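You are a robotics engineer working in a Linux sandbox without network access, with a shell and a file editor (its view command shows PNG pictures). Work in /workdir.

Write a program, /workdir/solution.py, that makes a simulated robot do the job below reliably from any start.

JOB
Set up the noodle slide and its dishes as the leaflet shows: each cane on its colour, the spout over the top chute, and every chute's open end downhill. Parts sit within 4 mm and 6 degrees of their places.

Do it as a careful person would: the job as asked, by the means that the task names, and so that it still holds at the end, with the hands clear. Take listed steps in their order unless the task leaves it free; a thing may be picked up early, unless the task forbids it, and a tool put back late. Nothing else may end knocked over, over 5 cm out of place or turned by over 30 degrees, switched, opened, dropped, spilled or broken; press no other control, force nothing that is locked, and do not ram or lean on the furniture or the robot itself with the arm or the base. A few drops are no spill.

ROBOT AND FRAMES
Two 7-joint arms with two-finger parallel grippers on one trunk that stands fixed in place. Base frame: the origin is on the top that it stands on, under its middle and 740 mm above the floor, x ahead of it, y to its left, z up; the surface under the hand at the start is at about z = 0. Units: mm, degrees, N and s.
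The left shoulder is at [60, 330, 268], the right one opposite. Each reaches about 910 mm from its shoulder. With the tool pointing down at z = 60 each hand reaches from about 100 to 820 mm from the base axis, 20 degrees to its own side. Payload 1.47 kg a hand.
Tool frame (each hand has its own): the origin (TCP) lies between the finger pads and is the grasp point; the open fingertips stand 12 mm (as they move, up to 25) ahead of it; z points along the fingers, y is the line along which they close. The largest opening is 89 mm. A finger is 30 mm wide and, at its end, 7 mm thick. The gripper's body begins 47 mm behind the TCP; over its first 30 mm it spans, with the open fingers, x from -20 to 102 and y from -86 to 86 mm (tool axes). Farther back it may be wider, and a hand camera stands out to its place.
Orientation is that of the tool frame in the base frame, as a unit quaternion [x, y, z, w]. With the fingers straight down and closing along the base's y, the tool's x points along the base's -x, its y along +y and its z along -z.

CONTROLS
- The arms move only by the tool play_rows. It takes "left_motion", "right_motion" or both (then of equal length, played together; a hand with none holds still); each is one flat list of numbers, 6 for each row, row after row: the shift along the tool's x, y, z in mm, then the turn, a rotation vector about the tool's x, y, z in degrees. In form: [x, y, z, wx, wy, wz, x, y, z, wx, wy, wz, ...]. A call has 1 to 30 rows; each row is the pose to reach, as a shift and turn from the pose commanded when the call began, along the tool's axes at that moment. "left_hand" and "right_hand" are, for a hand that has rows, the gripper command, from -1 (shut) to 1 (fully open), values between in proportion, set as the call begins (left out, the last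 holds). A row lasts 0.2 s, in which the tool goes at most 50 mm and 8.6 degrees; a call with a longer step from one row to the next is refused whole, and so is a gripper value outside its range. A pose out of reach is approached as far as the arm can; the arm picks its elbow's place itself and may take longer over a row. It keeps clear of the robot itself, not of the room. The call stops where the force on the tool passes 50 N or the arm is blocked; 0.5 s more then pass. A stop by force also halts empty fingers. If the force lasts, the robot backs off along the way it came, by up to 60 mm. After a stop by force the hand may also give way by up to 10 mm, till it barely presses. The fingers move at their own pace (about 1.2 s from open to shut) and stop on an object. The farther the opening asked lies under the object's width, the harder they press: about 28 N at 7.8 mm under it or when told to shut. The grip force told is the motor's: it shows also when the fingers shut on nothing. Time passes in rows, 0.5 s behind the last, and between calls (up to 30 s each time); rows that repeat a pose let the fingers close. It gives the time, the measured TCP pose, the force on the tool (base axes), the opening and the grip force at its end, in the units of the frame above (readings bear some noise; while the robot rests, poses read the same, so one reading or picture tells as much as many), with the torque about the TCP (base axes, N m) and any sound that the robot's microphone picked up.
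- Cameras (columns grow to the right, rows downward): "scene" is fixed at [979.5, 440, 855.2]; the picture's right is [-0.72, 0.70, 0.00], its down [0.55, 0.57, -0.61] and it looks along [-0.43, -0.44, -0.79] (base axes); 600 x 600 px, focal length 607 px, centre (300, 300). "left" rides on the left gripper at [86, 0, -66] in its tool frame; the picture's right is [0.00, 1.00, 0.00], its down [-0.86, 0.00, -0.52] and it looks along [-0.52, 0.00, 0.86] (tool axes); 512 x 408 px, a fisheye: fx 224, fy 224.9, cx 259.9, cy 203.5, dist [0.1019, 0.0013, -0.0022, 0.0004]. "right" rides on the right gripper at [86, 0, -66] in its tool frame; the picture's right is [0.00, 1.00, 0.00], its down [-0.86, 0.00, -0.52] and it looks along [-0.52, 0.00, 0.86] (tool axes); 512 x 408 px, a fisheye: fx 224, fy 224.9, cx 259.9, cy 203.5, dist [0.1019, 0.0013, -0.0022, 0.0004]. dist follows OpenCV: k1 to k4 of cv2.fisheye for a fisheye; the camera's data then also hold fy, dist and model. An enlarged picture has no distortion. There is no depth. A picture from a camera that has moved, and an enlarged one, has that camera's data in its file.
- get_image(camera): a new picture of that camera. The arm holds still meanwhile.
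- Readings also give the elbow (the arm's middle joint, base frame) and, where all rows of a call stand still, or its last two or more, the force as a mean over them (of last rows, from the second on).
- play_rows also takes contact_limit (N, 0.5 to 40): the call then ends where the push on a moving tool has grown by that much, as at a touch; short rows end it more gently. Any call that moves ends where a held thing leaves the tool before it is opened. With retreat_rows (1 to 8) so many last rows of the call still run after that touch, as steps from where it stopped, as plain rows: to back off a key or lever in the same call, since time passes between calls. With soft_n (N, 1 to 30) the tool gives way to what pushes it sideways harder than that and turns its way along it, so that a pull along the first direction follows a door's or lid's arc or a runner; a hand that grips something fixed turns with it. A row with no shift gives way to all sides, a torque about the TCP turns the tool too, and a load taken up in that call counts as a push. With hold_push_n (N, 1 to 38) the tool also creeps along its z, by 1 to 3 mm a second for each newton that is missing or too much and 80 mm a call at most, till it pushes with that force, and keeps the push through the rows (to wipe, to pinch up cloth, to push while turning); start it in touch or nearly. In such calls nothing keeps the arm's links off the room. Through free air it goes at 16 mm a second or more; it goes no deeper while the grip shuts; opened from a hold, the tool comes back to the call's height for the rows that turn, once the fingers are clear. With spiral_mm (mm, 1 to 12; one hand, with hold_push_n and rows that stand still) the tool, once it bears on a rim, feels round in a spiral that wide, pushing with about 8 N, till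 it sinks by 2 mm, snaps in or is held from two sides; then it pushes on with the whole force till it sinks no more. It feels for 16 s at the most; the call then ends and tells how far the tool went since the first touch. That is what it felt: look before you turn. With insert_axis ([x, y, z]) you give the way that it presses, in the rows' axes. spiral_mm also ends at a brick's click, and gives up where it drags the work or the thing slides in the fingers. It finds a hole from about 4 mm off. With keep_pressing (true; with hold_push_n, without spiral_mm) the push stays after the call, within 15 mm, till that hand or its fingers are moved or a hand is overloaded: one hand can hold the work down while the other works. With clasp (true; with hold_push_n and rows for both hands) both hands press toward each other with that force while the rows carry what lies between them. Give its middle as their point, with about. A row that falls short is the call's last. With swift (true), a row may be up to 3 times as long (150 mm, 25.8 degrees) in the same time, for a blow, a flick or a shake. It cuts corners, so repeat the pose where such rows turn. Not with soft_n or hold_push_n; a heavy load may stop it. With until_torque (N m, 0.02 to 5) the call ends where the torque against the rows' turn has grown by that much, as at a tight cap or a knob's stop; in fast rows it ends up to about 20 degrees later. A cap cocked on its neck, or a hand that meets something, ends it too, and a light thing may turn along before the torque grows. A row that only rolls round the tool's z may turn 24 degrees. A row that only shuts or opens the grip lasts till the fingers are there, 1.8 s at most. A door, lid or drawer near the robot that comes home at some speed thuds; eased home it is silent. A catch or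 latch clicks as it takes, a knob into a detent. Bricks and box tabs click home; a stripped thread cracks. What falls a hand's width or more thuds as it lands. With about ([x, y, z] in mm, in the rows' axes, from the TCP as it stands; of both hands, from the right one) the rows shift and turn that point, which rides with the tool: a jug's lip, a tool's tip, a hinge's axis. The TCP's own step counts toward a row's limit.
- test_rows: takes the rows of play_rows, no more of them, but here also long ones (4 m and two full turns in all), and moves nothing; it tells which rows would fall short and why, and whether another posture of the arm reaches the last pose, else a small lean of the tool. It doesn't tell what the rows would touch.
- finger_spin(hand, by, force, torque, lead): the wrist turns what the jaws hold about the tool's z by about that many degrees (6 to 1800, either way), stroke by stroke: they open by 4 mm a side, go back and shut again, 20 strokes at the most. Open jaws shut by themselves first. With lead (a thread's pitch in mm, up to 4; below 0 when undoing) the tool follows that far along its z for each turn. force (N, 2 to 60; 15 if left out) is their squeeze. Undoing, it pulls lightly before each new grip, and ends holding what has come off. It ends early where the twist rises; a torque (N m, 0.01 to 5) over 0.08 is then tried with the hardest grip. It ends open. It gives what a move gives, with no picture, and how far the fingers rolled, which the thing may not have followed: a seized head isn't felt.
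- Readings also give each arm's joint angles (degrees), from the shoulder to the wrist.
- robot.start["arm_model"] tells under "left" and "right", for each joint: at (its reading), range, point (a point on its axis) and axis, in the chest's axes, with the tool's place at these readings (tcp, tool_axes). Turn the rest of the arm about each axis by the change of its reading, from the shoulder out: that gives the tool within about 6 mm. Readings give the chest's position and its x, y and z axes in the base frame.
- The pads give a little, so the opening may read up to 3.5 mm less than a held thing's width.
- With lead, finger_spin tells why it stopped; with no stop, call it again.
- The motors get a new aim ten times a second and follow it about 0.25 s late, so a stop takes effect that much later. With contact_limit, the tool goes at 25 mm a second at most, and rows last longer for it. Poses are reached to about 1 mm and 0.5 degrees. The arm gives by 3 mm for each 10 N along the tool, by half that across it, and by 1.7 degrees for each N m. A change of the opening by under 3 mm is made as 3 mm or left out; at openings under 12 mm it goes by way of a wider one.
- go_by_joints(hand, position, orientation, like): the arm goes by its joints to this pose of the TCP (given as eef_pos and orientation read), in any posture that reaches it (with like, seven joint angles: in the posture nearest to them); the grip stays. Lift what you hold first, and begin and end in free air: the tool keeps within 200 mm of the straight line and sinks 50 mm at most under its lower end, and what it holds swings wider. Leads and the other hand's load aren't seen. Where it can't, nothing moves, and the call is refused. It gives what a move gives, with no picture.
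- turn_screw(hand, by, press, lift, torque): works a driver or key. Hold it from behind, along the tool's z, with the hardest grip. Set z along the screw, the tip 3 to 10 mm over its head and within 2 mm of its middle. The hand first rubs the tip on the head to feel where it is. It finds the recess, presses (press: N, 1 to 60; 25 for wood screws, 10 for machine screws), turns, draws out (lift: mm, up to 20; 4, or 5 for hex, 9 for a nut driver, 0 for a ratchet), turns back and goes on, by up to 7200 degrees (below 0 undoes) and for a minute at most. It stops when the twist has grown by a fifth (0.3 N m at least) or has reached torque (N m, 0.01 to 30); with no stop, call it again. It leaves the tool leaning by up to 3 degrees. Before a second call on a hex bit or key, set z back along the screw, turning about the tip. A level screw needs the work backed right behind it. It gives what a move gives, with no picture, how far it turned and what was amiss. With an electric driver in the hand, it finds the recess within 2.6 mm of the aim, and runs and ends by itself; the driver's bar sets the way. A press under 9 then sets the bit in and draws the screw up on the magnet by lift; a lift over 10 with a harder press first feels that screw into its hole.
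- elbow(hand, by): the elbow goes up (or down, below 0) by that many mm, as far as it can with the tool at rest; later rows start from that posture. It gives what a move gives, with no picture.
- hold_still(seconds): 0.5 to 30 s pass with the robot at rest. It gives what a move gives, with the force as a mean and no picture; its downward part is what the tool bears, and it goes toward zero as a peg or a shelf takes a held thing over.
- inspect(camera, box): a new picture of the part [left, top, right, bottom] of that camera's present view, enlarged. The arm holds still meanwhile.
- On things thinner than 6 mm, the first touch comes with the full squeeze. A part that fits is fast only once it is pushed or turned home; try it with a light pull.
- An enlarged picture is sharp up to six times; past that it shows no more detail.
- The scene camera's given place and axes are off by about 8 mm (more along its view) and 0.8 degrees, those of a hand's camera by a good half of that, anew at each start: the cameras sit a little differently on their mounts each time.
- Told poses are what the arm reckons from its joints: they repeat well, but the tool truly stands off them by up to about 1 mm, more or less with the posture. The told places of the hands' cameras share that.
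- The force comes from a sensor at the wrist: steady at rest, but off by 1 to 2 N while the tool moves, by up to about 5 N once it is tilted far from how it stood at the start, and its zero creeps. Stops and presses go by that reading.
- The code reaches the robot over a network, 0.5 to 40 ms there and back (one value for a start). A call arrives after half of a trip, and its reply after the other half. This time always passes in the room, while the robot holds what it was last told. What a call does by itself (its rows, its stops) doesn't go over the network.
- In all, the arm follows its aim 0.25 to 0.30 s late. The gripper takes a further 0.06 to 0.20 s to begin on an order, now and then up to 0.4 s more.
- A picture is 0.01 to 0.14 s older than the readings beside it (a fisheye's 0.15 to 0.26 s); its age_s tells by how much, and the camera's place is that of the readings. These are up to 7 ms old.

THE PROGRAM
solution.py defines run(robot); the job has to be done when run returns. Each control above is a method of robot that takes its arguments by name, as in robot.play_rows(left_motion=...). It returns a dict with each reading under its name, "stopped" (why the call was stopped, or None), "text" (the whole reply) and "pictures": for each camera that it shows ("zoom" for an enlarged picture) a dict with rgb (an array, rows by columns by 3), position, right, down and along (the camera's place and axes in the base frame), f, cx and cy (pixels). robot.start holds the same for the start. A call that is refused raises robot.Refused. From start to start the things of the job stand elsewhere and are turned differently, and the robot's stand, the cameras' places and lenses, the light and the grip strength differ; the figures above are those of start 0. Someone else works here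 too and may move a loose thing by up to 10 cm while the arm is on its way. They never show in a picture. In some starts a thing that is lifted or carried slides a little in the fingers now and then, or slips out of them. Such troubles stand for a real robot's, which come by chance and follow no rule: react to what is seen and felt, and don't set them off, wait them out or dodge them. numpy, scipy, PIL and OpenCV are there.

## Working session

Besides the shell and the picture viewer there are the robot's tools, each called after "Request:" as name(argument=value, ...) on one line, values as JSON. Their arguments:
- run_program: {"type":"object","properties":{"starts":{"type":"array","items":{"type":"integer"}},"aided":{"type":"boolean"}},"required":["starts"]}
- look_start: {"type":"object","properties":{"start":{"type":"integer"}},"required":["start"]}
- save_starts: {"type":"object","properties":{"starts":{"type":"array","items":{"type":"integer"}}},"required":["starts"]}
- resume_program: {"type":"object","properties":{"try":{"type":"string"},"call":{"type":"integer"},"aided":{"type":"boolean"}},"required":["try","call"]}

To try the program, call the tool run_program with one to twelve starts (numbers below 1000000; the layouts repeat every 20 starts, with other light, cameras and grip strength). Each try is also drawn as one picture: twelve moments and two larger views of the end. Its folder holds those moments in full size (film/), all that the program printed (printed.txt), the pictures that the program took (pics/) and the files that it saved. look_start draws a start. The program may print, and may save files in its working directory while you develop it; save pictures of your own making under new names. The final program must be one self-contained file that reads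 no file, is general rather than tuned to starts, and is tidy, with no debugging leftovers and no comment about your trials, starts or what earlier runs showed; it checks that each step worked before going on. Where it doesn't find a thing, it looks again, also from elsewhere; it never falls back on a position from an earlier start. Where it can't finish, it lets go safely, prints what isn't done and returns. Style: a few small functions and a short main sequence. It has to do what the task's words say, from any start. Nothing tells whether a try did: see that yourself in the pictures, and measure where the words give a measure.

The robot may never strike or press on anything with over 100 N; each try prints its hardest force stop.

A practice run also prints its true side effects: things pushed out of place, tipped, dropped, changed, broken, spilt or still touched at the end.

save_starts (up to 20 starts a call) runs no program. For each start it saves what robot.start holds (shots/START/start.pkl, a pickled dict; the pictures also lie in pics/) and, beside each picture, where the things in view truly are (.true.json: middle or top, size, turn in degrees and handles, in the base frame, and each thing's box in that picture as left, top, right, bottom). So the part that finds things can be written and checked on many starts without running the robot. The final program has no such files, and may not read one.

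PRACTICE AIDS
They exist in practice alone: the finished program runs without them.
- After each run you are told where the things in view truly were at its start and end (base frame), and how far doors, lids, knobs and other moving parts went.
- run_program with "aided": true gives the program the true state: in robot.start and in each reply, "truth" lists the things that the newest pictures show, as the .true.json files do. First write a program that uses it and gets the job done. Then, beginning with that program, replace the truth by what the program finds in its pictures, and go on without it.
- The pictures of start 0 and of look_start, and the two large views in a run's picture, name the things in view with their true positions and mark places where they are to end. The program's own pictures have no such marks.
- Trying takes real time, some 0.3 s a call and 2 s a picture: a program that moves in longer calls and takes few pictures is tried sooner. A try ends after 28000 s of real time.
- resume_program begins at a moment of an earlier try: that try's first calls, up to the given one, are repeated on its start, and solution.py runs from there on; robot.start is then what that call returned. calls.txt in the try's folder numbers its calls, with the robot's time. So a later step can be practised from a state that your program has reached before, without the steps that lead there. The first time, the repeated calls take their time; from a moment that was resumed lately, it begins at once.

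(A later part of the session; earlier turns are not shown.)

View /workdir/tmp/e3.png

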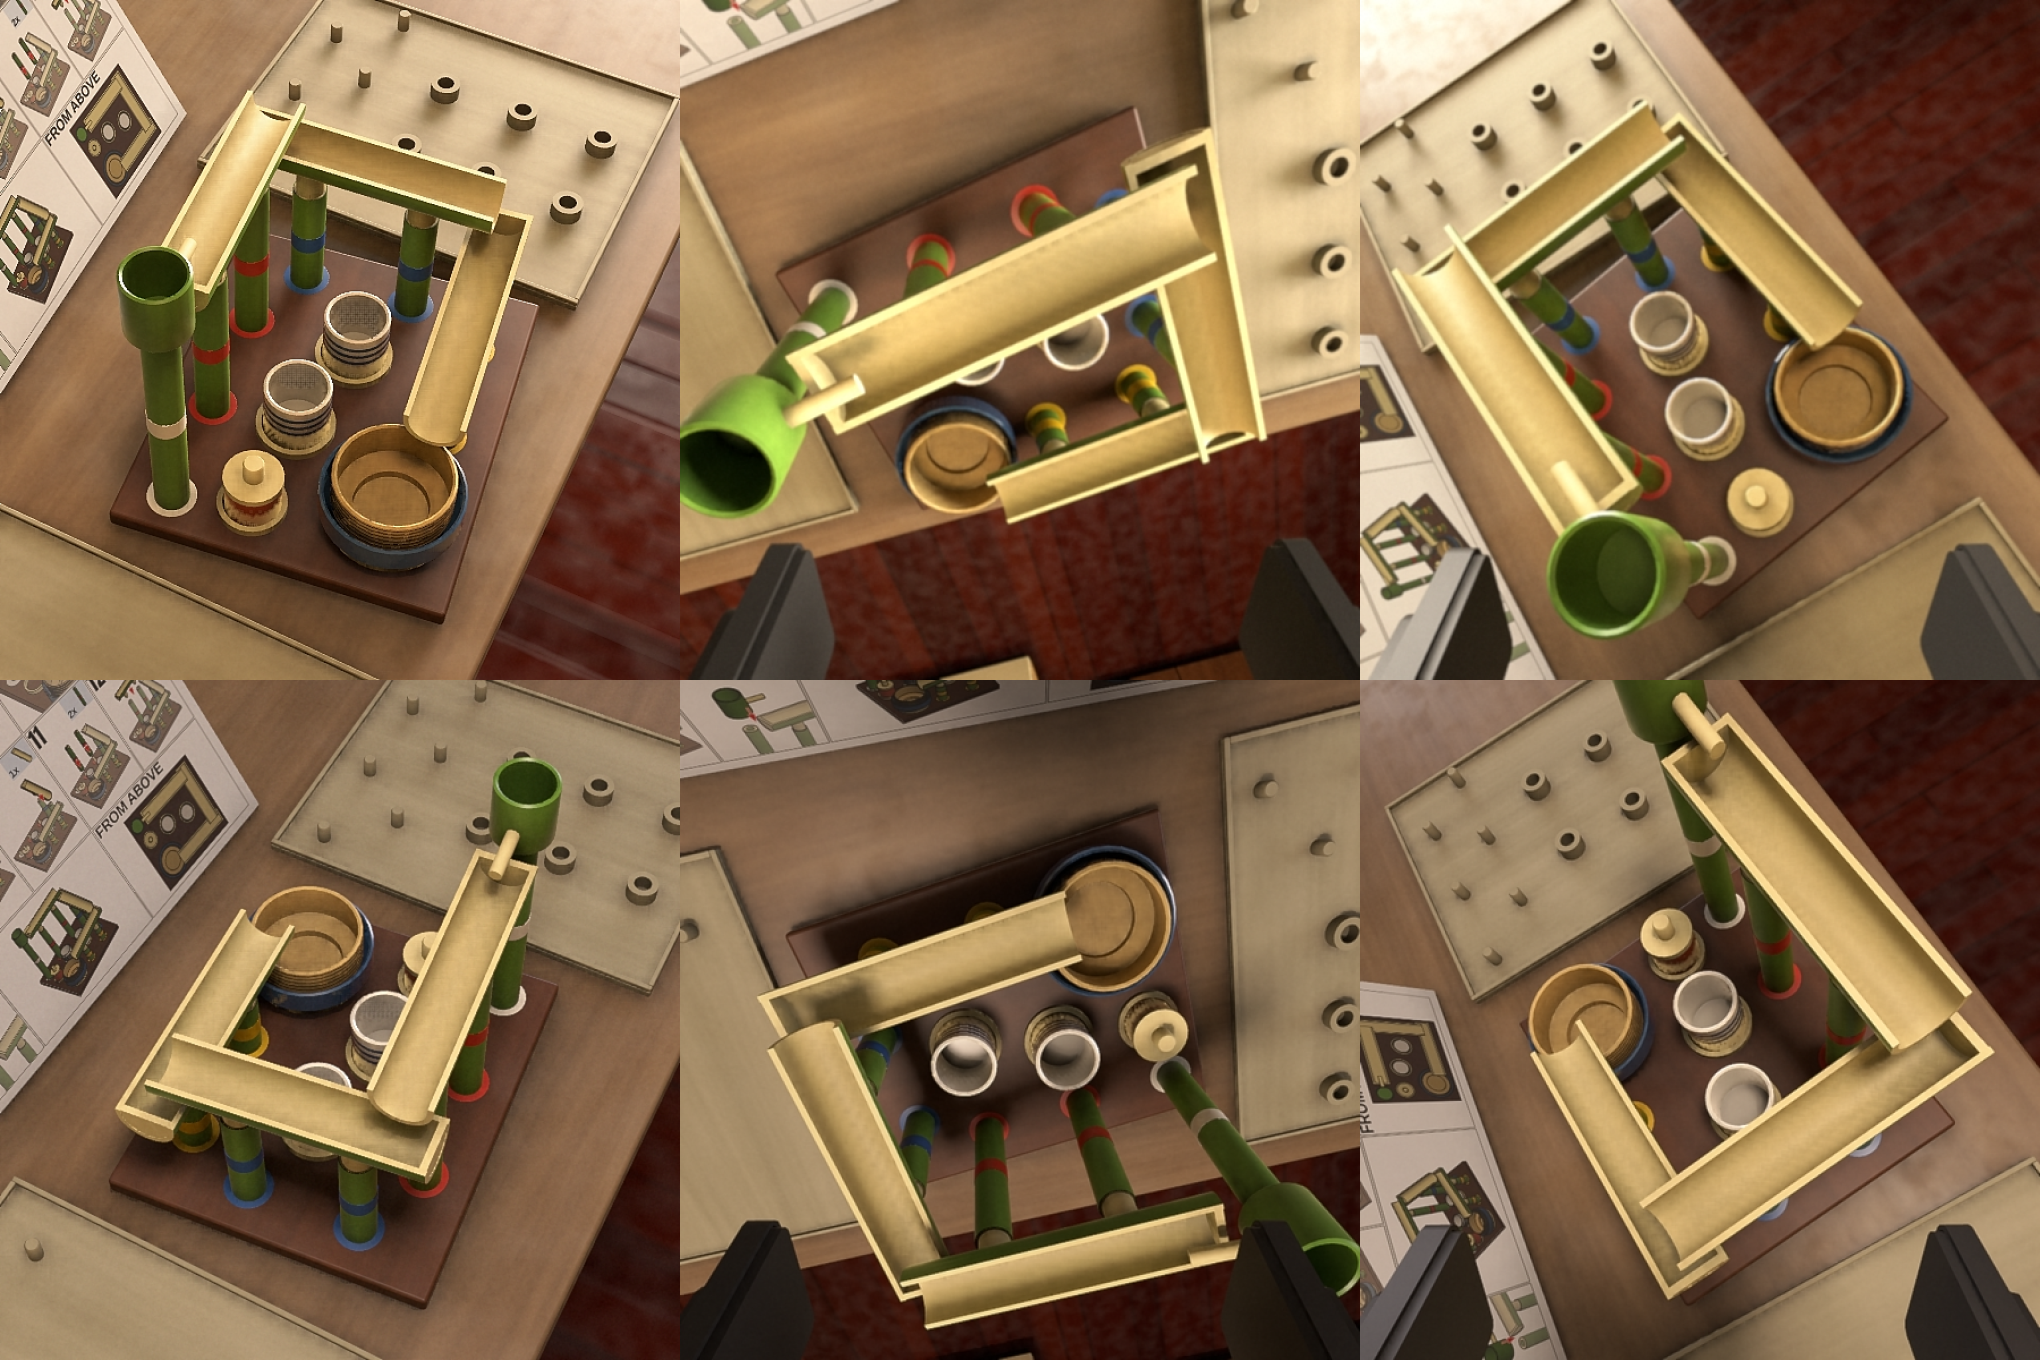

